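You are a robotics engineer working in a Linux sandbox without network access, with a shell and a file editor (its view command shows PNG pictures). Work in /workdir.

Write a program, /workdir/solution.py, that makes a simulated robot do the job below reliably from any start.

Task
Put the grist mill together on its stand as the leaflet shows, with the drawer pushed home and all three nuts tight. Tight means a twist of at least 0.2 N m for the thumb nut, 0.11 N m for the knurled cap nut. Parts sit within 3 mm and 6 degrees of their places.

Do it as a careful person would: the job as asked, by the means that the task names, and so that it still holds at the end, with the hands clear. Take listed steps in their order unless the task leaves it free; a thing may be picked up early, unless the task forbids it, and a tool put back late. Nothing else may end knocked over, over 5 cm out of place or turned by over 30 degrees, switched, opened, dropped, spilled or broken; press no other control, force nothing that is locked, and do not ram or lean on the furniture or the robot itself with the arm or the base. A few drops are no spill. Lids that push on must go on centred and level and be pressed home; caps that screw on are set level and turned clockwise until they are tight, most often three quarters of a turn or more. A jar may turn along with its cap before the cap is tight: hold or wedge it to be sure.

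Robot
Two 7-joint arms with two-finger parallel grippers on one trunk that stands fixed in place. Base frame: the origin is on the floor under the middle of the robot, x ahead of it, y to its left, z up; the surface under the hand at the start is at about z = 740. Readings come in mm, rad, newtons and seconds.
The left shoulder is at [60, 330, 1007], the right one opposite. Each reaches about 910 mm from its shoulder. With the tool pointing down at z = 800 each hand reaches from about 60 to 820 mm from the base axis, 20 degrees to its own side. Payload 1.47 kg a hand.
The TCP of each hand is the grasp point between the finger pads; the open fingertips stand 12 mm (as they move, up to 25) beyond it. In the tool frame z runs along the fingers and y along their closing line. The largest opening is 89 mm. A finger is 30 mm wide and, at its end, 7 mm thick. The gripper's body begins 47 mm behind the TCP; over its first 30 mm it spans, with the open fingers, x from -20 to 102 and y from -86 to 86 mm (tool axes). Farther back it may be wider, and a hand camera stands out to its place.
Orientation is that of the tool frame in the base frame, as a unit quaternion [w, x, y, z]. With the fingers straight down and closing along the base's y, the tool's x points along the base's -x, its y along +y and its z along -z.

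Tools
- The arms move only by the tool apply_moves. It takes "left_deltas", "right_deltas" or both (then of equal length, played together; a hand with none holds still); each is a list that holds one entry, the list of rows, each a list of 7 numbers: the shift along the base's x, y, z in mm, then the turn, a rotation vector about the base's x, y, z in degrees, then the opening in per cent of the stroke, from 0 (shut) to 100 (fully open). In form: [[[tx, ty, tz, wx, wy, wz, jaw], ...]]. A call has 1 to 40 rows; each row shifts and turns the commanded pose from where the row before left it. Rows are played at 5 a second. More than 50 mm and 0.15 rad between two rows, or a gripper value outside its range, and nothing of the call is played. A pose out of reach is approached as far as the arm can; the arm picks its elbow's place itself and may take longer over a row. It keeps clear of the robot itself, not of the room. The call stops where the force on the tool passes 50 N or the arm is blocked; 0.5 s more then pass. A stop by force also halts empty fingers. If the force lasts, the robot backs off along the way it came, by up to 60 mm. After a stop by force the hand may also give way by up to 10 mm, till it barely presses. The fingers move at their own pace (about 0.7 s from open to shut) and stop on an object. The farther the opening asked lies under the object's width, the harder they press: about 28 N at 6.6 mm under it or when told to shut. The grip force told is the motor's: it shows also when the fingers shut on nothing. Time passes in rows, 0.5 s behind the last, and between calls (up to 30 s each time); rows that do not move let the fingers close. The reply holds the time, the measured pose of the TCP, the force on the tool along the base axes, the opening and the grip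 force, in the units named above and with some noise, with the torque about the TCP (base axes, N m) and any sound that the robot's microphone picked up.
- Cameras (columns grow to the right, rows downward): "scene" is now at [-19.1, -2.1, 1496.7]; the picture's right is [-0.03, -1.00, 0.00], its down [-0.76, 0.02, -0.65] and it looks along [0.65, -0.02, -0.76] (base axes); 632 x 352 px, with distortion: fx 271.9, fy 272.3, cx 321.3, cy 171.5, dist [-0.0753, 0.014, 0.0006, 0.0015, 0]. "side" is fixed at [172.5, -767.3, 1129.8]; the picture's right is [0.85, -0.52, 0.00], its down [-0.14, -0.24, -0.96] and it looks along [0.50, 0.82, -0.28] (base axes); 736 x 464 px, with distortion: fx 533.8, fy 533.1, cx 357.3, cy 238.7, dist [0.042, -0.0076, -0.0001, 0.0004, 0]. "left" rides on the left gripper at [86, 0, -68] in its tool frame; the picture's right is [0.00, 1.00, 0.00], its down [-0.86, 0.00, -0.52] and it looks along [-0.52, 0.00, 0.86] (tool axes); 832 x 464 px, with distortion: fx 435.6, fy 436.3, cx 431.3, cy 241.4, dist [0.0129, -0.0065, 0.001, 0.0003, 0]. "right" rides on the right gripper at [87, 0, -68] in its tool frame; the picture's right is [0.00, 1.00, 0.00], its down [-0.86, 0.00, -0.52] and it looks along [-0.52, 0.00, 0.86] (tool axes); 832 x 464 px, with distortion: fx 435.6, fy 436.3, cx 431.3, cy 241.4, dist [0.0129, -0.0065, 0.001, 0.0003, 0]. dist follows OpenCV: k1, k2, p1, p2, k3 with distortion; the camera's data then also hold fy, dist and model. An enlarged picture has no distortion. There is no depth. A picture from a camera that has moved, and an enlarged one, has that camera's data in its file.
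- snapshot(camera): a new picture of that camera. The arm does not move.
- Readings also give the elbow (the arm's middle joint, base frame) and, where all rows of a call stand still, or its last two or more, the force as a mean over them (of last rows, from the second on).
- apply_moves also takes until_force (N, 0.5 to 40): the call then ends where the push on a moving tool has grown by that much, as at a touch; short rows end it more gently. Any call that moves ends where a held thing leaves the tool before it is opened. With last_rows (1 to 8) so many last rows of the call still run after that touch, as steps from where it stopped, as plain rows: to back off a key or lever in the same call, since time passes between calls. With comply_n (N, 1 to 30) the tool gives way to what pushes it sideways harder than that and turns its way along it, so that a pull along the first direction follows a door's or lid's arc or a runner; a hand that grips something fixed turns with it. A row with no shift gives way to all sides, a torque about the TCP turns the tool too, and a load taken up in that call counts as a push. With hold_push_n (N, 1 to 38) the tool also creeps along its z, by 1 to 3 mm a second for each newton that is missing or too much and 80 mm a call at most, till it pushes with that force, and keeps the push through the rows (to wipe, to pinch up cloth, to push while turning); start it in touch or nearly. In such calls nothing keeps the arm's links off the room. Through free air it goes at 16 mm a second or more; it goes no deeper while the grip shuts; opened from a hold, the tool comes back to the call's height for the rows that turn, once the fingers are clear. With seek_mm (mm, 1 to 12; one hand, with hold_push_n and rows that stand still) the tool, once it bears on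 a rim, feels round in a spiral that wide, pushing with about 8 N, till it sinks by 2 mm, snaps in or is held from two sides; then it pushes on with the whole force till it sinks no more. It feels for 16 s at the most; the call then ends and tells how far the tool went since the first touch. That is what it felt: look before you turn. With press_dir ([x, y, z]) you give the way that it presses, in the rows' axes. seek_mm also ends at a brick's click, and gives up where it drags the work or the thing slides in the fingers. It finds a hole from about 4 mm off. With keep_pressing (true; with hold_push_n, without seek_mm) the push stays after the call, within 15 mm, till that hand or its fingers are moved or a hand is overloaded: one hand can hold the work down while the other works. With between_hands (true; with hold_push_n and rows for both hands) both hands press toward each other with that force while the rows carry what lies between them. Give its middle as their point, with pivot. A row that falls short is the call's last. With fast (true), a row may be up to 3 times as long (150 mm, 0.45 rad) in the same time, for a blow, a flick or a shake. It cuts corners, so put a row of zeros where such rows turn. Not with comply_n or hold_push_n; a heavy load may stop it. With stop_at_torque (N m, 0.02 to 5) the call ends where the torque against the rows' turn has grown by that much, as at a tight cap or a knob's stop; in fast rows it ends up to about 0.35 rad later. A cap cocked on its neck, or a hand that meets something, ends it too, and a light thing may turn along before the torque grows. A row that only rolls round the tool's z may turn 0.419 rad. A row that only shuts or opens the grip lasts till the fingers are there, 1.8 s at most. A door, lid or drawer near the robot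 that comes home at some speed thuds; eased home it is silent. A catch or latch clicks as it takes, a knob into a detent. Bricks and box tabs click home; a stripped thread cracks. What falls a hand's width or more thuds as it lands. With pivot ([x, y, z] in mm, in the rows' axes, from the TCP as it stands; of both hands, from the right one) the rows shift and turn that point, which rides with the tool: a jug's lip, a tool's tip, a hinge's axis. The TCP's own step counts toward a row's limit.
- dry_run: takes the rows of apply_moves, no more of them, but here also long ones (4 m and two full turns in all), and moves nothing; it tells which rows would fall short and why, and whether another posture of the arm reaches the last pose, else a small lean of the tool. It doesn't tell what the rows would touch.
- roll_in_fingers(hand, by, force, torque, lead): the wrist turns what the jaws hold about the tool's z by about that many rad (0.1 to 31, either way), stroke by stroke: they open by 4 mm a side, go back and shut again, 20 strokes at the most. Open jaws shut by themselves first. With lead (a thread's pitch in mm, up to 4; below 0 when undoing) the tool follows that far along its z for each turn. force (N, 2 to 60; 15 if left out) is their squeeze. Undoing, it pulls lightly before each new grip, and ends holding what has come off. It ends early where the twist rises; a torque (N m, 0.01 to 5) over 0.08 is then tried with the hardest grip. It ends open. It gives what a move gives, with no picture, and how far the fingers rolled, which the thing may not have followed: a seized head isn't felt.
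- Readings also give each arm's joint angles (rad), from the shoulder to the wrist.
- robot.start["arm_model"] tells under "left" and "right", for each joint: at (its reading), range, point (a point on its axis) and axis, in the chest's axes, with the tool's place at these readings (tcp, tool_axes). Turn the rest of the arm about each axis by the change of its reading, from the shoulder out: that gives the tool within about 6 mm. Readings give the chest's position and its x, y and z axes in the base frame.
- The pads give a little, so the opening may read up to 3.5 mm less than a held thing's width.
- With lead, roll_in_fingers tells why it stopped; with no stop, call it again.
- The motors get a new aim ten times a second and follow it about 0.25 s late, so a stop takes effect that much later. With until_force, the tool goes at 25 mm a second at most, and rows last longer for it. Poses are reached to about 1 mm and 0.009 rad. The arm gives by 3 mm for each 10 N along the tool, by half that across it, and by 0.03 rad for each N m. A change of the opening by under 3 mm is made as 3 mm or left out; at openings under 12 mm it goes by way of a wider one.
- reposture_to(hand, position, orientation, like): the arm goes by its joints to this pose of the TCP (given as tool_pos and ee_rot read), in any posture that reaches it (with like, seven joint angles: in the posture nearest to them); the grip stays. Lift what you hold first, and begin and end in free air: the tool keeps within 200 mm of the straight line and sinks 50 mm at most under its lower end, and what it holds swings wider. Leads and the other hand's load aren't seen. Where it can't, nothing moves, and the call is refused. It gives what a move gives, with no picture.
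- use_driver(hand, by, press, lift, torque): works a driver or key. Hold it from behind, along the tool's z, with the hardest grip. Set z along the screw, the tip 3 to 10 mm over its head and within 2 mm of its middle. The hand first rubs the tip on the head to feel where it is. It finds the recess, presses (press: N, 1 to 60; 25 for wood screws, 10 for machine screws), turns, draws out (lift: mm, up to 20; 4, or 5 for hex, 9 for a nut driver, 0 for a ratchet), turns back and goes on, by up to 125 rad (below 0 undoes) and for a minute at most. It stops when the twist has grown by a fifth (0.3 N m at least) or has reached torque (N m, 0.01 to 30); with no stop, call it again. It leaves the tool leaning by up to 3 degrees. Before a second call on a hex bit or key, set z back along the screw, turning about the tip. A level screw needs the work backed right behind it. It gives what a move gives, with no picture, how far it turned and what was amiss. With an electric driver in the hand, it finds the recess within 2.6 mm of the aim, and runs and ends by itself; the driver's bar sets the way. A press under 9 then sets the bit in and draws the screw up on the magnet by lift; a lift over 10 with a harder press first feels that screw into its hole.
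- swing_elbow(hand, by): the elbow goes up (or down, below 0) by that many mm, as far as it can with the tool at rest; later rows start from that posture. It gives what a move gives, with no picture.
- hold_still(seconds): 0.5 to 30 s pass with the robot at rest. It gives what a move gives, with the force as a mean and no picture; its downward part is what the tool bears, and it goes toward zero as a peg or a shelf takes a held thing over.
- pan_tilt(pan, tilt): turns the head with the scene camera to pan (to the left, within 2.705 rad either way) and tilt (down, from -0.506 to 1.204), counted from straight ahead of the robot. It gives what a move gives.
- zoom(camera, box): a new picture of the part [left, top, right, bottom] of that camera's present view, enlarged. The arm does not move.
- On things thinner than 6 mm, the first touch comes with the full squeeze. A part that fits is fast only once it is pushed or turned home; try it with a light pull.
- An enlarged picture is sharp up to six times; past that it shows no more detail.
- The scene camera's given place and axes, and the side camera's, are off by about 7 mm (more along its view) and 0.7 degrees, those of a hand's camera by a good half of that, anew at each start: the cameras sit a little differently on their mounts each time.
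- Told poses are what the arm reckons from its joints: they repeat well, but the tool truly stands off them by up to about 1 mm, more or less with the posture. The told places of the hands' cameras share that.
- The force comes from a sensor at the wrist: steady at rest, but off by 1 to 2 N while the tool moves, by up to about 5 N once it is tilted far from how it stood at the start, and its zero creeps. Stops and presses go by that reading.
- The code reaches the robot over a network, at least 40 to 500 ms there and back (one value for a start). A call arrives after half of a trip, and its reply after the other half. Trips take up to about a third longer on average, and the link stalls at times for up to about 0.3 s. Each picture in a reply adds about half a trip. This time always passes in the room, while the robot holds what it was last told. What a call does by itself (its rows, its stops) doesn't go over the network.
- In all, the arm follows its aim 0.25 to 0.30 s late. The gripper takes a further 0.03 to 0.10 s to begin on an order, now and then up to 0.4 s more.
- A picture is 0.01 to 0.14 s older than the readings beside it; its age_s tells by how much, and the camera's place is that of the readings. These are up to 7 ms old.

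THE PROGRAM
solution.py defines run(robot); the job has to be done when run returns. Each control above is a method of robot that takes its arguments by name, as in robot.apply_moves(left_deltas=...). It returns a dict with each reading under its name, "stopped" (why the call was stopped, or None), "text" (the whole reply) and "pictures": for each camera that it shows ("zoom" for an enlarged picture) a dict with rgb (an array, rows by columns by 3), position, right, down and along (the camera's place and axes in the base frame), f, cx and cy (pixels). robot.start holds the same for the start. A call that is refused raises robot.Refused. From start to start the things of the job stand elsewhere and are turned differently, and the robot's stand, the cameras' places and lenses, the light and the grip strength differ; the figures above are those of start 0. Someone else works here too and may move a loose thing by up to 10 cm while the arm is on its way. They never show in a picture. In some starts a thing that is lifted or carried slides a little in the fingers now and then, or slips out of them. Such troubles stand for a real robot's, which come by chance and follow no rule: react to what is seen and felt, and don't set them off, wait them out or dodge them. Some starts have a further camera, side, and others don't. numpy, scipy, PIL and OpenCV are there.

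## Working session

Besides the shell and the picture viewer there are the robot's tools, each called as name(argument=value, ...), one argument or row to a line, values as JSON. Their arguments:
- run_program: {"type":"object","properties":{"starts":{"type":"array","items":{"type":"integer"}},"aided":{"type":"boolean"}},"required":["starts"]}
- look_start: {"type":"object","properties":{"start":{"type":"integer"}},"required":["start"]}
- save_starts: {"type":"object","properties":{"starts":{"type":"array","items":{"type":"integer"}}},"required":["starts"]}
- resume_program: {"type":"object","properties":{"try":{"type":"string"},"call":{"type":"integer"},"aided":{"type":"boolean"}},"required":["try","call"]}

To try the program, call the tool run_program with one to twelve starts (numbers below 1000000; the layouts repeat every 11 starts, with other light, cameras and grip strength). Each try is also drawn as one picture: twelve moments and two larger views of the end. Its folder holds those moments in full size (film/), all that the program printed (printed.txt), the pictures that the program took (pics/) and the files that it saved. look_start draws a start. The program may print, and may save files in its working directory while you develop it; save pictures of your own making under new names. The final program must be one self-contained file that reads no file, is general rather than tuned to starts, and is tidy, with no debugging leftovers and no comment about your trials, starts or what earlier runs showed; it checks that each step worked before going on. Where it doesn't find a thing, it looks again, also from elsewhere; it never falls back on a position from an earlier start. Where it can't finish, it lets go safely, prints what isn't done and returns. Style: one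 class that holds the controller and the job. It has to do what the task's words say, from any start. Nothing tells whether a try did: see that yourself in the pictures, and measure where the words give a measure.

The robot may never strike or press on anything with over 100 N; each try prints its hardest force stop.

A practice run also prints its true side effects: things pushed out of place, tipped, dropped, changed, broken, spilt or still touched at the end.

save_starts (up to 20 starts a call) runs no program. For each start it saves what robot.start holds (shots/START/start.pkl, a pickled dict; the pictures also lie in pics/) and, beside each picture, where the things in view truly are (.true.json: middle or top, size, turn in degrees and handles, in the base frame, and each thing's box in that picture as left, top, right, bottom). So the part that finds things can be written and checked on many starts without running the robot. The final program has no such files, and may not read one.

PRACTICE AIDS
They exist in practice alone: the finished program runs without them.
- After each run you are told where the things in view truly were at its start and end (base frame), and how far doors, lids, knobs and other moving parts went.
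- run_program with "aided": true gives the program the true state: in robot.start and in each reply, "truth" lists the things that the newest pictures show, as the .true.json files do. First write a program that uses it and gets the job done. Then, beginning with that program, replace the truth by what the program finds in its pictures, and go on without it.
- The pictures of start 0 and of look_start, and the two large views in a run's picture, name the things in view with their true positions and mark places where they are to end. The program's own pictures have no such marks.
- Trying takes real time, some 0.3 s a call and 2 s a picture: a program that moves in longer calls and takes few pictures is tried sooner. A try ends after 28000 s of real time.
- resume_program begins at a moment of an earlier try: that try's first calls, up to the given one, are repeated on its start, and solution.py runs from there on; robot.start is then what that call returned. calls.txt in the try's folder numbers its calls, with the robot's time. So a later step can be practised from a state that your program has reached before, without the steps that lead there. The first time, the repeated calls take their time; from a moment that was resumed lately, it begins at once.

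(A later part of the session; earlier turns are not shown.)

```bash
cd /workdir; cat src/h_job.py
```

```text
    def pending(self):
        return [step for step in LEAFLET if step.name not in self.fitted]

    def missing(self):
        """The kinds of the parts that aren't fitted and whose places aren't known."""
        kinds = [step.kind for step in self.pending()]
        for part in self.loose:
            kinds.remove(part.kind)
        return kinds

    def plausible(self, fit):
        """Whether a fit is well borne out, and lies in the next seat or else clear of all other things."""
        points, length = carry(fit.pose, fit.kind.hull), np.linalg.norm(fit.kind.edges[:, 3:], axis=1).sum()
        if fit.score < 0.55 or fit.evidence * len(fit.matches) < 0.27 * length:
            return False
        return (self.in_seat(self.pending()[0], fit)
                or points[:, 2].min() > TABLE - 3 and distance(self.solids(self.parts()), points).min() > -4.5)

    def examine(self, point):
        """Look closely for the missing parts near a point on which they might lie."""
        radius = max(extent(kind, np.eye(4))[1] for kind in self.missing())
        views = self.look_round(point + [0, 0, 15], 1.3 * radius + 30)
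        for view in views:
            view.screens += self.solids(self.parts())
        while views and self.missing():
            fits = [fit for kind in dict.fromkeys(self.missing()) for fit in pin_down(views, kind, point) if self.plausible(fit)]
            if not fits:
                return
            found = max(fits, key=lambda fit: fit.evidence)
            self.loose.append(Record(kind=found.kind, pose=found.pose))
            for view in views:
                view.screens += solids_of([found])

    def hunt(self, views):
        """Examine what the views show besides the known things, and the next seat, till no part is missing."""
        radius, count = min(extent(kind, np.eye(4))[1] for kind in self.missing()), 4 + len(self.missing())
        for view in views:
            view.screens += solids_of(self.parts()) + moved(self.stand, STAND_POSTS + [tube(0, 2, 26)]) + moved(self.rack.pose, RACK_POSTS)
        places = [leftovers(views, self.stand, (-50, 50, -78, 78), radius, 2),
                  leftovers(views, self.rack.pose @ shift(z=8), (-86, 86, -24, 78), radius, 2)]
        for view in views:
            view.screens += self.solids([])
        places.append(leftovers(views, shift(z=-STAND_HEIGHT) @ self.stand, (-405, 395, -600, WALL - 10), radius, count))
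        places = [place for _, place in sorted(itertools.chain(*places), key=lambda pair: -pair[0])]
        for point in places[:1] + [(self.stand @ self.pending()[0].seat)[:3, 3]] + places[1:]:
            if self.missing():
                self.examine(point)

    def survey(self, offset=0):
        """Look over the whole table, and find the parts that are still to be fitted."""
        views = []
        for hand, side in SIDES.items():
            self.set_jaws(hand, FULL_OPENING)
            views += [self.look_down(hand, x + offset, self.stand[1, 3] + side * y) for x, y in SURVEY]
        views = [view for view in views if view]
        for view in views:
            view.screens += moved(self.stand, FURNITURE)
        masked = [Record(**{**vars(view), "screens": view.screens + moved(self.stand, STAND.solids) + solids_of(self.fitted.values())})
                  for view in views]
        if self.rack:
            self.loose = [part for part in self.loose if still_there(masked, part)]
        else:
            self.rack = find_rack(masked)
            self.fixtures = solids_of([self.rack])
            self.loose = find_parts(masked, self.rack, self.missing())
        self.ready = {}
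        if self.missing():
            self.hunt(views)

    def inspect(self, hand, part, reach=7):
        """Fit a part that should lie at about its pose, in an enlarged picture."""
        middle, radius = extent(part.kind, part.pose)
        view, period = self.look(hand, middle, radius + reach + 3), part.kind.period if standing(part.pose) else 360
        view.screens += self.solids(self.parts(part))
        return locate(view, part, reach, (0, -4, 4) if period == 360 else wrap(np.arange(0, period, 6), period) if period else (0,))

    def check_load(self, hand, view):
        """Find how the held part sits in the fingers now; the less likely a change is, the better it must suit the picture."""
        load, loosely = self.held[hand], [3, 0.3, 3, 0.3, 5, 0.5]
        pose, frame = view.tool @ load.in_hand, view.tool @ spin([0, pitch_of(view.tool), 0])
        frame[:3, 3] = (pose @ load.grip.frame)[:3, 3]
        fits = [(0, refine([view], load.kind, pose, [0.15, 0.3, 0.15, 0.3, 0.3, 0.5], frame))]
        fits += [(doubt, refine([view], load.kind, pose, spread, frame, (4, 2.5, 1.5, 1, 0.6, 0.4)))
                 for doubt, spread in ((0.1, [0.15, 0.3, 4, 0.3, 5, 0.5]), (0.16, loosely))]
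        if max(fit.score for _, fit in fits) < 0.55:
            starts = [shift(z=-down) @ frame @ spin([0, angle, 0]) @ inverse(frame) @ pose
                      for down in range(0, 46, 3) for angle in range(-30, 31, 6)]
            fits += [(0.1, refine([view], load.kind, start, loosely, frame, (2.5, 1.5, 1, 0.6, 0.4)))
                     for start in search([view], load.kind, starts, 3)[:4]]
        _, found = max(fits, key=lambda pair: pair[1].score - pair[0])
        if found.score < 0.42:
            raise Trouble("the part has shifted in the fingers")
        load.in_hand = clamped(inverse(view.tool) @ found.pose, load.grip)

    def take_aim(self, hand, goal):
        """The goal on the stand as it lies in the same picture as the held part."""
        view, load = self.look(hand), self.held[hand]
        view.screens += solids_of(self.fitted.values())
        self.check_load(hand, view)
        if tilt_of(view.tool @ load.in_hand) > 10:
            raise Trouble("the part has tipped in the fingers")
        view.screens += moved(view.tool @ load.in_hand, load.kind.solids)
        stand = refine([view], STAND, self.stand, [1, 1, 0, 0, 0, 0.1])
        return stand.pose @ inverse(self.stand) @ goal if stand.score > 0.4 else goal

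    # ------------------------------------------------------------ handling

    def take_stance(self, stance, width, alone=True):
        """Bring a stance's hand to its posture with the jaws so wide, and return the hand."""
        if np.isinf(stance.cost):
            raise Trouble("no hand gets there")
        if alone:
            self.take_turn(stance.hand)
        self.set_jaws(stance.hand, width)
        self.travel(stance.hand, stance.joints)
        return stance.hand

    def reach_in(self, hand, pose):
        if self.move(hand, pose, until_force=6):
            raise Trouble("something is in the way of the fingers")

    def approach(self, planner):
        """Hover over a part and look at it closely, planning anew until it lies as the plan takes it to."""
        for _ in range(4):
            plan = planner()
            if np.isinf(plan.cost):
                raise Trouble("there is no way to carry the part")
            hand, part = self.take_stance(plan, opening_for(plan.grip.width)), plan.part
            part.pose = part.pose @ plan.turn
            seen = self.inspect(hand, part)
            if seen.score < 0.45:
                self.loose.remove(part)
                raise Trouble("the part isn't where it was")
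            change, part.pose = inverse(part.pose) @ seen.pose, seen.pose
            if np.linalg.norm(change[:3, 3]) < 3 and np.linalg.norm(rotation_between(np.eye(4), change)) < 4:
                return plan
        raise Trouble("the part doesn't stay in its place")

    def fetch(self, planner):
        """Pick up a part by the planner's plan, and return that plan."""
        plan = self.approach(planner)
        hand, part, grip = plan.hand, plan.part, plan.grip
        entry = part.pose @ plan.hold @ shift(z=-plan.entry)
        self.move(hand, shift(z=plan.hover - 10) @ entry)
        self.reach_in(hand, entry)
        if plan.entry:
            self.reach_in(hand, part.pose @ plan.hold)
        self.set_jaws(hand, 0)
        self.loose.remove(part)
        if not max(1.5, grip.width - 4 if standing(part.pose) else 0) < self.opening(hand) < grip.width + 2.5:
            raise Trouble("the fingers have missed the part")
        view = self.look(hand)
        gripped = locate(view, part, 3, (0,)) if standing(part.pose) else locate(view, part, 6, range(-48, 49, 6))
        in_hand = inverse(view.tool) @ gripped.pose if gripped.score > SEEN else inverse(plan.hold)
        self.held[hand] = Record(kind=part.kind, in_hand=clamped(in_hand, grip), grip=grip)
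        if self.rise(hand, plan.hover, until_force=12):
            self.held[hand] = None
            raise Trouble("the part is caught")
        return plan

    def bring(self, hand, pose, **options):
        """Move the held part straight to a pose."""
        return self.move(hand, pose @ inverse(self.held[hand].in_hand), **options)

    def load_pose(self, hand):
        return self.tool(hand) @ self.held[hand].in_hand

    def let_go(self, hand, height):
        """Stop pressing, then open the jaws and rise in stages, since there may be little room round the part."""
        width, self.held[hand] = self.held[hand].grip.width, None
        self.rise(hand, max(0, (self.tool(hand) - self.aims[hand])[2, 3]))
        for more, up in ((3.5, 5), (7, 8), (14, height - 13)):
            self.set_jaws(hand, width + more)
            self.rise(hand, up, until_force=8)

    def back_off(self, hand):
        """Go straight back to where the hand last stood in free air."""
        if not self.held[hand]:
            self.set_jaws(hand, max(self.jaws[hand], self.opening(hand) + 8))
        if np.linalg.norm((self.havens[hand] - self.tool(hand))[:3, 3]) > 5:
            self.move(hand, self.havens[hand], until_force=15)

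    def free_spots(self, part):
        """Places near a part where it can stand with room round it, each with a cost."""
        room = self.room(self.parts(part), moved(self.stand, [DRAWER_LANE]))
        gaps = cv2.distanceTransform((room.maps[0] == 0).astype(np.uint8), cv2.DIST_L2, 3).ravel()
        middle, radius = extent(part.kind, np.eye(4))
        spots = np.array([(x, y) for x in range(360, 601, 20) for y in range(-440, int(room.wall) - 180, 20)])
        costs = np.hypot(*(spots - part.pose[:2, 3]).T) + 12 * np.maximum(radius + 55 - gaps[map_cells(spots)], 0)
        for _ in range(8):
            spot, cost = spots[costs.argmin()], costs.min() / 100
            for yaw in range(0, part.kind.period if part.kind.period > 60 else 1, 90):
                yield Record(kind=part.kind, pose=upright(*spot, TABLE, yaw_of(part.pose) + yaw) @ shift(*-middle[:2]), cost=cost)
            costs[np.hypot(*(spots - spot).T) < 90] = np.inf

    def put_down(self, hand, spots=()):
        """Set the held part down at one of some spots, or else at any free one, as nearly upright as the hand can."""
        load, room = self.held[hand], self.room(self.parts())
        points = hand_points(opening_for(load.grip.width), load.grip.width)
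        with contextlib.suppress(Trouble):
            self.check_load(hand, self.look(hand))
        hold, anywhere = inverse(load.in_hand), list(self.free_spots(Record(kind=load.kind, pose=self.load_pose(hand))))
        spots = [*spots, *(Record(pose=spot.pose, cost=spot.cost + 15 * bool(spots)) for spot in anywhere)]
        costs, goals = map(np.array, zip(*placings(load.kind, hold, points, spots) or [(np.inf, np.eye(4))]))
        stance = self.best_stance([hand], room, goals @ hold, points, HOVER, costs)
        if np.isinf(stance.cost):
            raise Trouble("there is no place to put the part down")
        goal = goals[stance.index]
        self.travel(hand, stance.joints)
        self.bring(hand, shift(z=-3) @ goal, until_force=5)
        self.let_go(hand, HOVER)
        if standing(goal):
            self.loose.append(Record(kind=load.kind, pose=lying(load.kind, goal, TABLE)))
        else:
            self.examine(np.r_[extent(load.kind, goal)[0][:2], TABLE])

    def plan_step(self, step, candidates, around):
        """The best plan to bring one of some candidates to a step's seat, with other parts around."""
        if step.kind is DRAWER:
            goal, lift = self.stand @ step.seat @ shift(-48), HOVER
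        else:
            goal, lift = shift(z=step.stop) @ self.seat_for(step), step.free + 15 - step.stop
        goals = [(0, goal @ one) for one in symmetries(step.kind) if one[2, 2] > 0]
        plans = [self.plan(self.room([other for other in around if other is not part]), part,
                           [grip for grip in grips_offered(part) if grip.fits and (standing(part.pose) or part.kind in LANKY)],
                           lambda *_: goals, lift) for part in candidates if part.kind is step.kind]
        return min(plans, key=lambda plan: plan.cost, default=Record(cost=np.inf, part=None))

    def plan_move(self, part, spots):
        """The best plan to set a part down at one of some spots; grips near the pads' sides, or askew, serve where no other does."""
        ways = [((0,), (0.5,)), ((0,), (0.17, 0.83))] + [((-66, -44, -22, 22, 44, 66, 90), (0.5,))] * (not standing(part.pose))
        for skews, shares in ways:
            plan = self.plan(self.room(self.parts(part)), part, grips_offered(part, skews),
                             lambda hold, points: placings(part.kind, hold, points, spots), HOVER, shares)
            if np.isfinite(plan.cost):
                break
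        return plan

    def move_aside(self, part, spots):
        """Carry a part to the best of some spots; returns whether there was a way to."""
        spots, planner = list(spots), functools.lru_cache(maxsize=1)(lambda _: self.plan_move(part, spots))
        if not spots or np.isinf(planner(part.pose.tobytes()).cost):
            return False
        self.put_down(self.fetch(lambda: planner(part.pose.tobytes())).hand, spots)
        return True

    def in_lane(self, part):
        """Whether a part lies where the drawer has yet to pass."""
        return ("drawer" not in self.fitted and part.kind is not DRAWER
                and distance(moved(self.stand, [DRAWER_LANE]), carry(part.pose, part.kind.hull)).min() < 0)

    def make_way(self):
        """Move a part that lies badly, blocks the drawer, or will be hard to reach once the mill has grown; returns whether it did."""
        built, waiting = list(self.fitted.values()), list(self.loose)
        for step in self.pending():
            part = self.ready.get(step)
            if part not in waiting:
                around = built + [part for part in waiting if not self.in_lane(part)]
                plan = self.plan_step(step, waiting, around)
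                part, around = plan.part, [other for other in around if other is not plan.part]
                cost = np.inf if part and self.in_lane(part) else plan.cost
                if cost < EASY:
                    self.ready[step] = part
                elif part and self.move_aside(part, itertools.islice(
                        (spot for spot in self.free_spots(part) if self.plan_step(step, [spot], around).cost < cost - 4), 6)):
                    return True
                elif part and np.isinf(cost) and step is self.pending()[0]:
                    neighbours = [other for other in self.loose if other is not part and depth_into(other, part) > -50]
                    if any(self.move_aside(other, self.free_spots(other)) for other in neighbours):
                        return True
            waiting = [other for other in waiting if other is not part]
            built.append(Record(kind=step.kind, pose=self.stand @ step.seat))
        return False

    def fetch_for(self, step):
        for _ in range(10):
            if not self.make_way():
                break
        if not any(part.kind is step.kind for part in self.loose):
            raise Trouble("the part isn't found")
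        return self.fetch(lambda: self.plan_step(step, self.loose, self.parts()))

    # ------------------------------------------------------------ the drawer

    def slide_in(self, step):
        plan = self.fetch_for(step)
        hand, seat = plan.hand, self.stand @ step.seat
        above = seat @ shift(-104, 0, step.free) @ inverse(self.held[hand].in_hand)
        self.travel(hand, solve(self.arms[hand], above[None], [plan.put])[0][0])
        aim = self.take_aim(hand, seat)
        self.bring(hand, aim @ shift(-104, 0, step.free - 5))
        if self.bring(hand, aim @ shift(-104, 0, 2), until_force=6):
            raise Trouble("something lies before the drawer's slot")
        for aside in (0, 1.3, -1.3, 2.6, -2.6):
            self.bring(hand, aim @ shift(-102, aside, 2), until_force=8)
            self.bring(hand, aim @ shift(-48, aside, 2), until_force=8)
            depth = (inverse(aim) @ self.load_pose(hand))[0, 3]
            if depth > -65:
                self.fitted[step.name] = Record(kind=DRAWER, pose=seat @ shift(depth))
                return self.let_go(hand, 50)
        self.bring(hand, aim @ shift(-104, 0, 2), until_force=8)
        raise Trouble("the drawer doesn't enter its slot")

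    def push_home(self, step):
        """Push the drawer in by its knob with shut fingers."""
        seat, drawer = self.stand @ step.seat, self.fitted[step.name]
        touch, out = seat @ shift(-82, 0, 14 + fingertip(0)), (inverse(seat) @ drawer.pose)[0, 3]
        tools = np.array([touch @ hand_down(yaw) for yaw in (0, 180)])
        stance = self.best_stance(SIDES, self.room(self.parts()), shift(min(out - 10, -58)) @ tools, hand_points(0, 0), HOVER)
        hand = self.take_stance(stance, 0)
        self.reach_in(hand, stance.tool)
        for force, stride in ((15, 5), (35, 3)):
            self.move(hand, shift(30) @ tools[stance.index], stride=stride, until_force=force)
            beyond = carry(inverse(touch), self.tool(hand)[:3, 3])[0]
            if beyond > -1:
                break
        self.move(hand, shift(min(beyond, 0) - 15) @ tools[stance.index])
        self.rise(hand, HOVER + 10)
        drawer.pose = seat @ shift(min(beyond, 0))
        if not -1 < beyond < 5:
            raise Trouble("the drawer doesn't go home")

    # ------------------------------------------------------------ parts that go on from above

    def seat_for(self, step):
        """A part's seat; the rotor's parts take the turn that its hexagons have, with the crank toward the free hand."""
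        seat, rotor = self.stand @ step.seat, [part for part in self.fitted.values() if part.kind in ROTOR]
        if step.kind is CRANK:
            seat = seat @ turn(self.parking_yaw() - yaw_of(step.seat))
        if rotor and step.kind in ROTOR:
            seat = seat @ turn(wrap(yaw_of(rotor[-1].pose) - yaw_of(self.stand), 60))
        return seat

    def lower(self, hand, step, seat):
        """Lower the held part to its seat, feeling for the hole and for the hexagon where it sticks."""
        def height():
            return self.load_pose(hand)[2, 3] - seat[2, 3] - step.stop

        self.bring(hand, shift(z=step.free + 8) @ seat)
        for x, y, twist in np.diff(PROBES.get(step.kind, np.zeros((3, 3))), axis=0, prepend=0):
            if x or y or twist:
                self.rise(hand, 2.5)
                self.bring(hand, self.aims[hand] @ self.held[hand].in_hand @ upright(x, y, 0, twist))
            self.rise(hand, -height() - step.press, stride=5, until_force=4 if step.kind is CRANK else 7)
            if height() > 1.5 and step.kind is not CRANK:
                self.play(hand, [np.zeros(6)] * 3, hold_push_n=8, seek_mm=3, press_dir=[0, 0, -1])
                self.aims[hand] = self.tool(hand)
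                self.feel_load(hand, None)
            if height() < 1.5:
                return
        raise Trouble("the part doesn't go down to its seat")

    def drop_in(self, step):
        plan = self.fetch_for(step)
        hand, seat = plan.hand, shift(z=-step.stop) @ plan.goal
        self.travel(hand, plan.put)
        self.lower(hand, step, self.take_aim(hand, seat))
        seat = rolled_as(seat, self.load_pose(hand)) if step.kind in ROTOR else plan.goal if step.pitch else seat
        part = self.fitted[step.name] = Record(kind=step.kind, pose=seat)
        self.let_go(hand, max(30, step.free + 5 - step.stop))
        seen = self.inspect(hand, part, 3)
        if seen.score < SEEN or np.linalg.norm((seen.pose - part.pose)[:3, 3]) > 4.5:
            del self.fitted[step.name]
            raise Trouble("the part isn't seen in its seat")
        if step.kind in ROTOR:
            part.pose = part.pose @ turn(yaw_of(inverse(part.pose) @ seen.pose))

    # ------------------------------------------------------------ the nuts

    def over_nut(self, step, hand, angle=0):
        """A stance over a nut that leaves the wrist room to turn it by an angle.

        Its tool pose has the fingertips on the knurled rim, as upright as the arm's reach allows.
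        """
        arm, grip, room = self.arms[hand], step.kind.grips[0], self.room(self.parts(self.fitted[step.name]))
        seats = self.stand @ step.seat @ symmetries(step.kind) @ shift(z=3.5)
        stance = self.best_stance([hand], room, seats @ grip_pose(grip, -8), hand_points(opening_for(grip.width), grip.width), 40)
        if np.isfinite(stance.cost):
            leans = np.arange(0, 3, 0.4)
            tools = np.array([seats[stance.index] @ grip_pose(grip, -lean) for lean in leans])
            joints, reached = solve(arm, tools, [stance.joints] * len(tools))
            costs = np.where(reached, 1.5 * leans + 20 * np.maximum(0.7 - joints[:, 3], 0) - joints[:, 3], np.inf)
            stance.cost += costs.min()
            stance.joints[6] = math.radians(angle / 2) * (arm.axes[6] @ arm.tool[:3, 2])
            stance.hover = forward(arm, stance.joints)[0][0]
            stance.tool = rolled_as(tools[costs.argmin()], stance.hover)
        return stance

    def screw_down(self, step, hands, alone=True):
        nut, width = self.fitted[step.name], opening_for(step.kind.grips[0].width)
        stance = min((self.over_nut(step, hand) for hand in hands), key=lambda stance: stance.cost)
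        hand = self.take_stance(stance, width, alone)
        for _ in range(7):
            self.reach_in(hand, stance.tool)
            stopped = self.call("roll_in_fingers", hand=hand, by=14, force=15, torque=step.torque, lead=step.pitch)["stopped"]
            self.aims[hand], self.havens[hand] = self.tool(hand), rolled_as(stance.hover, self.tool(hand))
            self.set_jaws(hand, width)
            if stopped and "rose to the torque" in stopped:
                break
        else:
            raise Trouble("the nut doesn't get tight")
        self.back_off(hand)
        nut.pose = self.stand @ step.seat
        seen = self.inspect(hand, nut, 6)
        if seen.score < SEEN or np.linalg.norm((seen.pose - nut.pose)[:3, 3]) > 3.5:
            raise Trouble("the nut isn't down on its seat")

    def free_hand(self):
        """The hand that is farther from the stand, and holds the crank while the other turns the cap."""
        return "right" if self.stand[1, 3] > 0 else "left"

    def parking_yaw(self):
        return 150 * SIDES[self.free_hand()]

    def find_crank(self, hand):
        """The crank's turn on the stand, from a picture from above."""
        crank = self.fitted["crank"]
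        for yaw in (180, 90, 270):
            if self.face([hand], [viewpoint(crank.pose[:3, 3], yaw + more, -31, 230) for more in (0, 30, -30)]):
                view = self.look(hand, crank.pose[:3, 3], 100)
                view.screens += self.solids(self.parts(crank))
                start = search([view], CRANK, [crank.pose @ turn(angle) for angle in range(0, 360, 3)], 2)[0]
                seen = refine([view], CRANK, start, [1, 1, 0, 0, 4, 3])
                if seen.score > 0.4:
                    crank.pose = crank.pose @ turn(yaw_of(inverse(crank.pose) @ seen.pose))
                    return yaw_of(inverse(self.stand) @ crank.pose)
        raise Trouble("the crank isn't seen")

    def turn_crank(self, yaw, tolerance):
        """Turn the rotor by the cap nut, clockwise but for small corrections, till the crank points along yaw."""
        hand = OTHER[self.free_hand()]
        for _ in range(6):
            angle = wrap(yaw - self.find_crank(hand))
            if abs(angle) < tolerance:
                return
            angle = max(wrap(angle + 160) - 160, -200)
            stance = self.over_nut(LEAFLET[-1], hand, angle)
            self.take_stance(stance, opening_for(CAP.grips[0].width))
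            self.reach_in(hand, stance.tool)
            self.set_jaws(hand, 0)
            for _ in range(2):
                self.move(hand, self.aims[hand] @ turn(-angle / 2), stop_at_torque=0.15)
            self.havens[hand] = rolled_as(stance.hover, self.aims[hand])
            self.back_off(hand)
        raise Trouble("the crank doesn't come to its place")

    def cage_knob(self, hand):
        """Put level fingers loosely round the crank's knob, so that the rotor can't turn."""
        crank = self.fitted["crank"]
        tools = np.array([crank.pose @ shift(70, 0, 27) @ hand_down(yaw, lean) @ shift(z=-86)
                          for lean in (-85, -80) for yaw in (0, 15, -15, 30, -30)])
        stance = self.best_stance([hand], self.room(self.parts(crank)), tools, hand_points(60, 26), 0)
        self.take_stance(stance, 60)
        self.reach_in(hand, stance.tool @ shift(z=70))
        self.set_jaws(hand, 26)

    def tighten_cap(self, step):
        holder = self.free_hand()
        self.turn_crank(self.parking_yaw(), 35)
        self.cage_knob(holder)
        self.screw_down(step, [OTHER[holder]], alone=False)
        self.set_jaws(holder, 60)
        self.back_off(holder)

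    # ------------------------------------------------------------ the job

    def in_seat(self, step, part):
        """Whether a part lies in a step's seat, or so near that the step's last push or turns bring it there."""
        way = block(-85 * (step.kind is DRAWER), 0, 0, 0, 0, step.stop if step.pitch else 0)
        return part.kind is step.kind and any(
            distance([way], pose[:3, 3]) < 2.5 and tilt_of(pose) < 8 and (step.kind in ROTOR or abs(yaw_of(pose)) < 8)
            for pose in inverse(self.stand @ step.seat) @ part.pose @ symmetries(part.kind))

    def fit(self, step):
        """Put a step's part in, unless it is there already, and push or screw it home."""
        for part in [part for part in self.loose if self.in_seat(step, part)][:1]:
            self.loose.remove(part)
            self.fitted[step.name] = part
        try:
            if step.name not in self.fitted:
                (self.slide_in if step.kind is DRAWER else self.drop_in)(step)
            if step.kind is DRAWER:
                self.push_home(step)
            elif step.kind is CAP:
                self.tighten_cap(step)
            elif step.kind is NUT:
                self.screw_down(step, SIDES)
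        except Trouble:
            if step.name in self.fitted:
                self.loose.append(self.fitted.pop(step.name))
            raise

    def take_stock(self):
        """Survey the table, from other places too while a part is missing."""
        for offset in (0, 30, -30):
            self.survey(offset)
            if not self.missing():
                return

    def empty_hands(self):
        for hand in sorted(SIDES, key=lambda hand: -self.tool(hand)[2, 3]):
            self.back_off(hand)
        for hand in SIDES:
            if self.held[hand]:
                self.put_down(hand)

    def persist(self, name, action):
        """Carry out an action; after trouble get the hands clear, see afresh where everything is, and try again.

        Places to which an arm found no way are shunned on every other attempt.
        """
        for attempt in range(ATTEMPTS):
            try:
                if attempt:
                    self.empty_hands()
                if attempt and self.rack:
                    self.take_stock()
                if attempt % 2 == 0:
                    self.rest_at(self.rests)
                return action()
            except Trouble as trouble:
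                print(f"{name}: {trouble}")
        raise Trouble(f"{name}: giving up")

    def actions(self):
        """The job's actions in their order, each with its name."""
        return [("find the stand", self.find_stand), ("gauge the cameras", self.calibrate), ("find the parts", self.take_stock),
                *((f"fit the {step.name}", functools.partial(self.fit, step)) for step in LEAFLET),
                ("turn the crank to its place", lambda: self.turn_crank(CRANK_YAW, 2))]

    def withdraw(self):
        """Leave both hands empty and out of the way."""
        for action in (self.empty_hands, *(functools.partial(self.park, hand) for hand in SIDES)):
            with contextlib.suppress(Trouble, self.robot.Refused):
                action()

    def assemble(self):
        pending = self.actions()
        try:
            while pending:
                self.persist(*pending[0])
                pending.pop(0)
        except (Trouble, self.robot.Refused) as trouble:
            print(trouble)
        self.withdraw()
        print("Not done: " + ", ".join(name for name, _ in pending) + "." if pending else "The mill is put together.")
```

```bash
cd /workdir; cat src/g_mill.py
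```

```text
# ---------------------------------------------------------------- the robot and the job

LEANS = (0, -10, 10, -20, 20, -30, 30, -37, -42, 35, -48, 39, -55, 43, -60, -64)
ATTEMPTS = 8
EASY = 12
STAND_VIEWS = ((90, -31, 330), (135, 0, 155), (180, -31, 260), (225, 0, 155), (270, -15, 300), (315, 0, 155), (20, 10, 170))
SURVEY = ((400, 100), (400, 300), (570, 200), (750, 300), (750, 100))
# The offsets (x, y, turn) at which a part is tried that sticks on a hexagon.
PROBES = {kind: [(0, 0, angle) for angle in (0, 0, 5, -5, 10, -10, 15, -15)] for kind in (CONE, WORM)}
PROBES[CRANK] = [(x, y, angle) for x, y in ((0, 0), (0.7, 0), (-0.7, 0), (0, 0.7), (0, -0.7))
                 for angle in (0, 7, -7, 15, -15, 23, -23, 30)]
TALLEST = 150
SURROUNDINGS = [block(*sides, -STAND_HEIGHT, TALLEST - STAND_HEIGHT) for s in BOTH
                for sides in ((s * 130, s * 500, -700, 700), (-500, 500, s * 135, s * 700))]


class Mill:
    def __init__(self, robot):
        self.robot = robot
        self.readings = robot.start
        self.arms = {hand: arm_from(robot.start["arm_model"][hand], robot.start) for hand in SIDES}
        self.rest_at({hand: self.joints(hand) for hand in SIDES})
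        self.lenses = {hand: Record(size=np.array(picture["rgb"].shape[1::-1]), f=picture["f"],
                                    centre=np.array([picture["cx"], picture["cy"]]))
                       for hand, picture in robot.start["pictures"].items() if hand in SIDES}
        self.mounts = {hand: np.eye(4) for hand in SIDES}
        self.offsets = {hand: np.zeros(3) for hand in SIDES}
        self.aims = {hand: self.tool(hand) for hand in SIDES}
        self.havens = dict(self.aims)
        self.jaws = {hand: FULL_OPENING for hand in SIDES}
        self.held = {hand: None for hand in SIDES}
        # Till the stand shows where the side wall is, the wall is taken to be right beside the left elbow.
        self.stand = upright(650, robot.start["left_elbow"][1] + 135 - WALL, TABLE + STAND_HEIGHT)
        self.fixtures = [layer(TALLEST)]
        self.rack = None
        self.loose = []
        self.fitted = {}
        self.ready = {}

    # ------------------------------------------------------------ readings and motion

    def call(self, control, **arguments):
        reply = getattr(self.robot, control)(**arguments)
        if "left_tool_pos" in reply:
            self.readings = reply
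        return reply

    def tool(self, hand):
        w, x, y, z = self.readings[hand + "_ee_rot"]
        pose = shift(*(self.readings[hand + "_tool_pos"] + self.offsets[hand]))
        pose[:3, :3] = Rotation.from_quat([x, y, z, w]).as_matrix()
        return pose

    def joints(self, hand):
        return np.array(self.readings[hand + "_joint angles"], float)

    def opening(self, hand):
        return self.readings[hand + "_gripper_width"]

    def force(self, hand):
        return np.array(self.readings[hand + "_ft_force"], float)

    def play(self, hand, rows, **options):
        """Play rows of shifts and turns with the jaws as last set; returns why the call stopped, if it did."""
        jaw = 100 * self.jaws[hand] / FULL_OPENING
        rows = [[*map(float, row), jaw] for row in rows]
        return self.call("apply_moves", **{hand + "_deltas": [rows]}, **options)["stopped"]

    def move(self, hand, target, stride=20.0, **options):
        """Go straight to a pose; returns why the hand stopped short of it, if it did."""
        start = self.aims[hand]
        way = np.r_[target[:3, 3] - start[:3, 3], rotation_between(start, target)]
        count = min(40, math.ceil(max(np.linalg.norm(way[:3]) / stride, np.linalg.norm(way[3:]) / 7, 1)))
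        stopped = self.play(hand, [way / count] * count, **options)
        tool = self.tool(hand)
        if not stopped:
            self.aims[hand] = target
        elif "on the row's line" in stopped and np.linalg.norm(way[:3]) > 1:
            part = way * ((tool[:3, 3] - start[:3, 3]) @ way[:3]) / (way[:3] @ way[:3])
            self.aims[hand] = shift(*(start[:3, 3] + part[:3])) @ spin(part[3:]) @ shift(*-start[:3, 3]) @ start
        else:
            self.aims[hand] = tool
        self.feel_load(hand, stopped)
        return stopped

    def feel_load(self, hand, stopped):
        """Make sure that what the hand should hold is still between its fingers."""
        if self.held[hand] and stopped and "leave" in stopped:
            self.call("hold_still", seconds=1.0)
        if self.held[hand] and self.opening(hand) < 1.5:
            self.held[hand] = None
            raise Trouble("the part slipped out of the fingers")

    def rise(self, hand, height, **options):
        return self.move(hand, shift(z=height) @ self.aims[hand], **options)

    def set_jaws(self, hand, width):
        self.jaws[hand] = float(np.clip(width, 0, FULL_OPENING))
        self.play(hand, [np.zeros(6)])

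    def parts(self, without=None):
        return [part for part in self.loose + list(self.fitted.values()) if part is not without]

    def solids(self, parts):
        return moved(self.stand, STAND.solids + FURNITURE) + self.fixtures + solids_of(parts)

    def room(self, parts, more=()):
        return terrain(self.solids(parts) + list(more), self.stand[1, 3] + WALL)

    def route(self, hand, goal):
        """Postures by way of which the arm gets to the goal with the most room for the least travel."""
        arm, start, load = self.arms[hand], self.joints(hand), self.held[hand]
        room = self.room(self.parts(), [layer(30)])
        points = hand_points(*[min(FULL_OPENING, round(self.opening(hand)))] * 2)
        if load:
            points = np.vstack([points, np.insert(skin(moved(load.in_hand, load.kind.solids), 8), 3, 1, 1)])

        def cost(a, b, leaving=False):
            ends = forward(arm, [a, b])[0]
            length = np.linalg.norm(ends[0, :3, 3] - ends[1, :3, 3]) + 90 * np.abs(a - b).max()
            path = np.linspace(a, b, int(length / 18) + 3)[1:None if b is not goal else -1]
            gaps = np.minimum(hand_clearance(room, forward(arm, path)[0], points), arm_clearance(room, arm, path))
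            if leaving:
                gaps[np.logical_and.accumulate(gaps < 2)] = 2
            return 100 + length + np.interp(gaps, (-1, *MARGINS), (1e5, 1e4, 900, 400, 150, 50, 10, 0)).sum()

        def lifted(joints):
            tool = forward(arm, joints)[0][0]
            inward = (arm.points[0] - tool[:3, 3]) * [1, 1, 0]
            poses = np.array([shift(*(share * inward)) @ shift(z=up) @ tool for share, up in (
                (0, 50), (0, 120), (0, 200), (0.15, 40), (0.15, 150), (0.3, 240))])
            found, reached = solve(arm, poses, [joints] * len(poses))
            return list(found[reached & (np.abs(found[:, 6]) < 3)])

        direct = cost(start, goal)
        if direct < 1000:
            return [goal]
        staggered = [start + (goal - start) * np.r_[swing, [rest] * 6] for swing, rest in ((0, 0.5), (0.15, 0.7), (1, 0.5), (0.85, 0.3))]
        firsts = [(0, [])] + [(cost(start, via, True), [via]) for via in lifted(start) + staggered]
        lasts = [(0, [])] + [(cost(via, goal), [via]) for via in lifted(goal)]
        total, vias = min(((a + b + cost((first or [start])[0], (last or [goal])[0]), first + last)
                           for a, first in firsts for b, last in lasts), key=lambda way: way[0])
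        for offset in np.random.default_rng(0).normal(0, 0.3, (150, 7)) if total > 5e3 else ():
            way = [start, *vias, goal]
            legs = [cost(a, b, a is start) for a, b in zip(way, way[1:])]
            worst = int(np.argmax(legs))
            via = np.clip((way[worst] + way[worst + 1]) / 2 + offset, *arm.limits.T)
            gain = legs[worst] - cost(way[worst], via, worst == 0) - cost(via, way[worst + 1])
            if gain > legs[worst] / 2:
                vias, total = vias[:worst] + [via] + vias[worst:], sum(legs) - gain
            if total < 5e3:
                break
        if total > 3e4:
            raise NoWay("there is no clear way for the arm")
        return vias + [goal]

    def reposture(self, hand, joints, splits=2):
        tool = forward(self.arms[hand], joints)[0][0]
        x, y, z, w = Rotation.from_matrix(tool[:3, :3]).as_quat().tolist()
        try:
            stopped = self.call("reposture_to", hand=hand, position=(tool[:3, 3] - self.offsets[hand]).tolist(),
                                orientation=[w, x, y, z], like=joints.tolist())["stopped"]
        except self.robot.Refused as refusal:
            if not splits:
                raise NoWay(f"the arm can't go there ({refusal})") from refusal
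            self.reposture(hand, (self.joints(hand) + joints) / 2, splits - 1)
            return self.reposture(hand, joints, splits - 1)
        self.aims[hand] = self.tool(hand) if stopped else tool
        self.havens[hand] = shift(z=20 * bool(stopped)) @ self.aims[hand]
        self.feel_load(hand, stopped)
        if stopped:
            raise Trouble(stopped)

    def travel(self, hand, goal):
        arm = self.arms[hand]
        try:
            for via in self.route(hand, goal):
                for joints in short_legs(arm, self.joints(hand), via):
                    self.reposture(hand, joints)
        except NoWay:
            arm.keep_out += moved(shift(*forward(arm, goal)[1][0, 5]), [block(-1, 1, -1, 1, -1, 1)])
            raise

    def rest_at(self, rests):
        """Set the postures in which the arms wait; each arm keeps clear of the other's, and of the trunk."""
        self.rests = rests
        for hand, other in OTHER.items():
            self.arms[hand].keep_out = TRUNK + arm_solids(self.arms[other], rests[other])

    def park(self, hand):
        if np.abs(self.joints(hand) - self.rests[hand]).max() > 0.3:
            self.travel(hand, self.rests[hand])

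    def take_turn(self, hand):
        """Send the other arm out of the way."""
        self.park(OTHER[hand])

    # ------------------------------------------------------------ planning

    def best_stance(self, hands, room, tools, points, lift, extra=0):
        """Of some hands and tool poses, those with the most room and the easiest reach from that far above."""
        best = Record(cost=np.inf)
        for hand in hands:
            costs, joints = stances(room, self.arms[hand], tools, points, lift)
            index = (costs + extra).argmin()
            if costs[index] < best.cost:
                best = Record(cost=costs[index], hand=hand, index=index, tool=tools[index], joints=joints[index])
        return best

    def plan(self, room, part, offered, goals_for, lift, shares=(0.5,)):
        """The best hand and grip to carry a part to one of the goals that a hold allows, which it enters from that far above."""
        kind, turns, best = part.kind, symmetries(part.kind), Record(cost=np.inf, part=part)
        hover, entry = lift_for(room, part), 0 if standing(part.pose) else 20
        for lean, width in itertools.product(LEANS, dict.fromkeys(grip.width for grip in offered)):
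            base = abs(lean) / 12 + (lean > 0)
            holds = [(grip, grip_pose(grip, lean, share)) for grip in offered for share in shares
                     if grip.width == width and base < best.cost]
            holds = [(grip, hold) for grip, hold in holds if can_pinch(kind, grip, hold, entry)]
            points = hand_points(opening_for(width), width)
            swept = np.vstack([points, points - [0, 0, entry, 0]]) if entry else points
            for hand in SIDES if holds else ():
                pick_costs, picks = stances(room, self.arms[hand], np.array([part.pose @ turns @ hold for _, hold in holds]), swept, hover)
                costs = base + pick_costs.min(1) + [2 * (not grip.fits) for grip, _ in holds]
                ways = [(costs[k] + extra, k, goal) for k in np.flatnonzero(costs < best.cost)
                        for extra, goal in goals_for(holds[k][1], points) if costs[k] + extra < best.cost]
                if not ways:
                    continue
                put_costs, puts = stances(room, self.arms[hand], np.array([goal @ holds[k][1] for _, k, goal in ways]), points, lift)
                totals = put_costs + [way[0] for way in ways]
                if totals.min() < best.cost:
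                    _, k, goal = ways[totals.argmin()]
                    (grip, hold), pick = holds[k], pick_costs[k].argmin()
                    best = Record(cost=totals.min(), hand=hand, part=part, grip=grip, hold=hold, lean=lean, hover=hover, entry=entry,
                                  joints=picks[k, pick], turn=turns[pick], put=puts[totals.argmin()], goal=goal)
        return best

    # ------------------------------------------------------------ looking

    def look(self, hand, point=None, radius=None):
        """A picture from a hand's camera, enlarged round a point if one is given."""
        self.call("hold_still", seconds=0.5)
        if point is None:
            picture = self.call("snapshot", camera=hand)["pictures"][hand]
        else:
            lens = self.lenses[hand]
            *across, depth = carry(inverse(self.tool(hand) @ CAMERA_IN_TOOL @ self.mounts[hand]), point)
            half = lens.size * np.clip(lens.f * radius / depth / lens.size[1], 1 / 12, 0.498)
            middle = np.clip(lens.centre + lens.f * np.array(across) / depth, half, lens.size - half)
            box = np.r_[middle - half, middle + half].astype(int).tolist()
            picture = self.call("zoom", camera=hand, box=box)["pictures"]["zoom"]
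        view, gap = view_of(picture), self.opening(hand)
        view.tool = view.camera @ inverse(CAMERA_IN_TOOL)
        view.tool[:3, 3] = self.tool(hand)[:3, 3]
        view.camera = view.tool @ CAMERA_IN_TOOL @ self.mounts[hand]
        view.screens = moved(view.tool, [block(-16, 16, s * (gap / 2 - 0.5), s * (gap / 2 + 14), -50,
                                               fingertip(gap) + 1) for s in BOTH])
        return view

    def face(self, hands, tools):
        """Bring a camera to the easiest of some viewpoints; returns its hand, or None if none gets there."""
        points = hand_points(*[min(FULL_OPENING, round(max(map(self.opening, hands))))] * 2)
        stance = self.best_stance(hands, self.room(self.parts()), np.array(tools), points, 0)
        if np.isfinite(stance.cost):
            self.take_turn(stance.hand)
            with contextlib.suppress(NoWay):
                self.travel(stance.hand, stance.joints)
                return stance.hand

    def look_down(self, hand, x, y):
        """A picture from high over a place on the table, or None if the arm can't get there."""
        if self.face([hand], [viewpoint([x, y, TABLE], 180, -31, reach) for reach in (430, 390)]):
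            return self.look(hand)

    def look_round(self, point, radius):
        """Enlarged pictures of a place from high above it on three sides."""
        near = "left" if point[1] > self.stand[1, 3] else "right"
        views = []
        for slants in ([(0, -25), (0, -40)], *[[(s * 22, -back) for back in (-10, 5, 20, 32)] for s in BOTH]):
            tools = [shift(*point) @ spin([*slant, 0]) @ viewpoint(np.zeros(3), 180, -31, reach)
                     for slant in slants for reach in (360, 420)]
            hand = self.face([near], tools) or self.face([OTHER[near]], tools)
            if hand:
                views.append(self.look(hand, point, radius))
        return views

    def find_stand(self):
        for hand, x, y in (("right", 630, -130), ("right", 560, -220), ("right", 720, -180), ("left", 630, 130), ("left", 700, 60)):
            views = [view for view in [self.look_down(hand, x, y)] if view]
            poses = sightings(ground_plan(views), STAND, shift(z=STAND_HEIGHT), range(-30, 31, 3), 3) if views else []
            for found in (confirm(views, STAND, pose) for pose in poses):
                if found.score > 0.42:
                    self.stand = found.pose
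                    self.fixtures = moved(self.stand, SURROUNDINGS)
                    self.rest_at({hand: postures(self.arms[hand], shift(300, side * 360, 1100) @ hand_down(180, -20))[0][0]
                                  for hand, side in SIDES.items()})
                    return
        raise Trouble("the stand isn't found")

    def calibrate(self):
        """Find how each camera sits on its hand, and where the stand is, from views of the stand from all sides."""
        sights = []
        for index, hand in enumerate(SIDES):
            self.set_jaws(hand, 0)
            for yaw, lean, reach in STAND_VIEWS:
                middle = carry(self.stand, [0, 0, 20])
                if self.face([hand], [viewpoint(middle, SIDES[hand] * (yaw + more), lean, reach) for more in (0, 20, -20, 40, -40)]):
                    view = self.look(hand, middle, 125)
                    start = search([view], STAND, [self.stand], 14)[0]
                    found = refine([view], STAND, start, [5, 5, 8, 1, 1, 2], reaches=(5, 3, 2, 1.2, 0.7, 0.5))
                    if found.score > 0.45:
                        sights.append((index, found.matches[0]))
        if min(sum(index == sight[0] for sight in sights) for index in (0, 1)) < 3:
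            raise Trouble("the stand isn't seen well enough")

        def stand(values):
            return self.stand @ upright(values[0], values[1], 0, values[2])

        def residuals(values):
            hands = values[3:].reshape(2, 9)
            return np.concatenate([misfit(match, stand(values), shift(*hands[k, 6:]) @ match.view.camera @ nudge(hands[k, :6]))
                                   for k, match in sights])

        values, weights = np.zeros(21), np.concatenate([match.weights for _, match in sights]) / 10
        for scale in (10, 1.5, 0.5):
            values = least_squares(residuals, values, weights, scale, [20, 20, 5] + 2 * [4, 4, 8, 0.5, 0.5, 0.5, 1, 1, 1.5])
        self.stand = stand(values)
        for hand, found in zip(SIDES, values[3:].reshape(2, 9)):
            self.mounts[hand], self.offsets[hand] = nudge(found[:6]), found[6:]
            self.aims[hand] = shift(*found[6:]) @ self.aims[hand]
```

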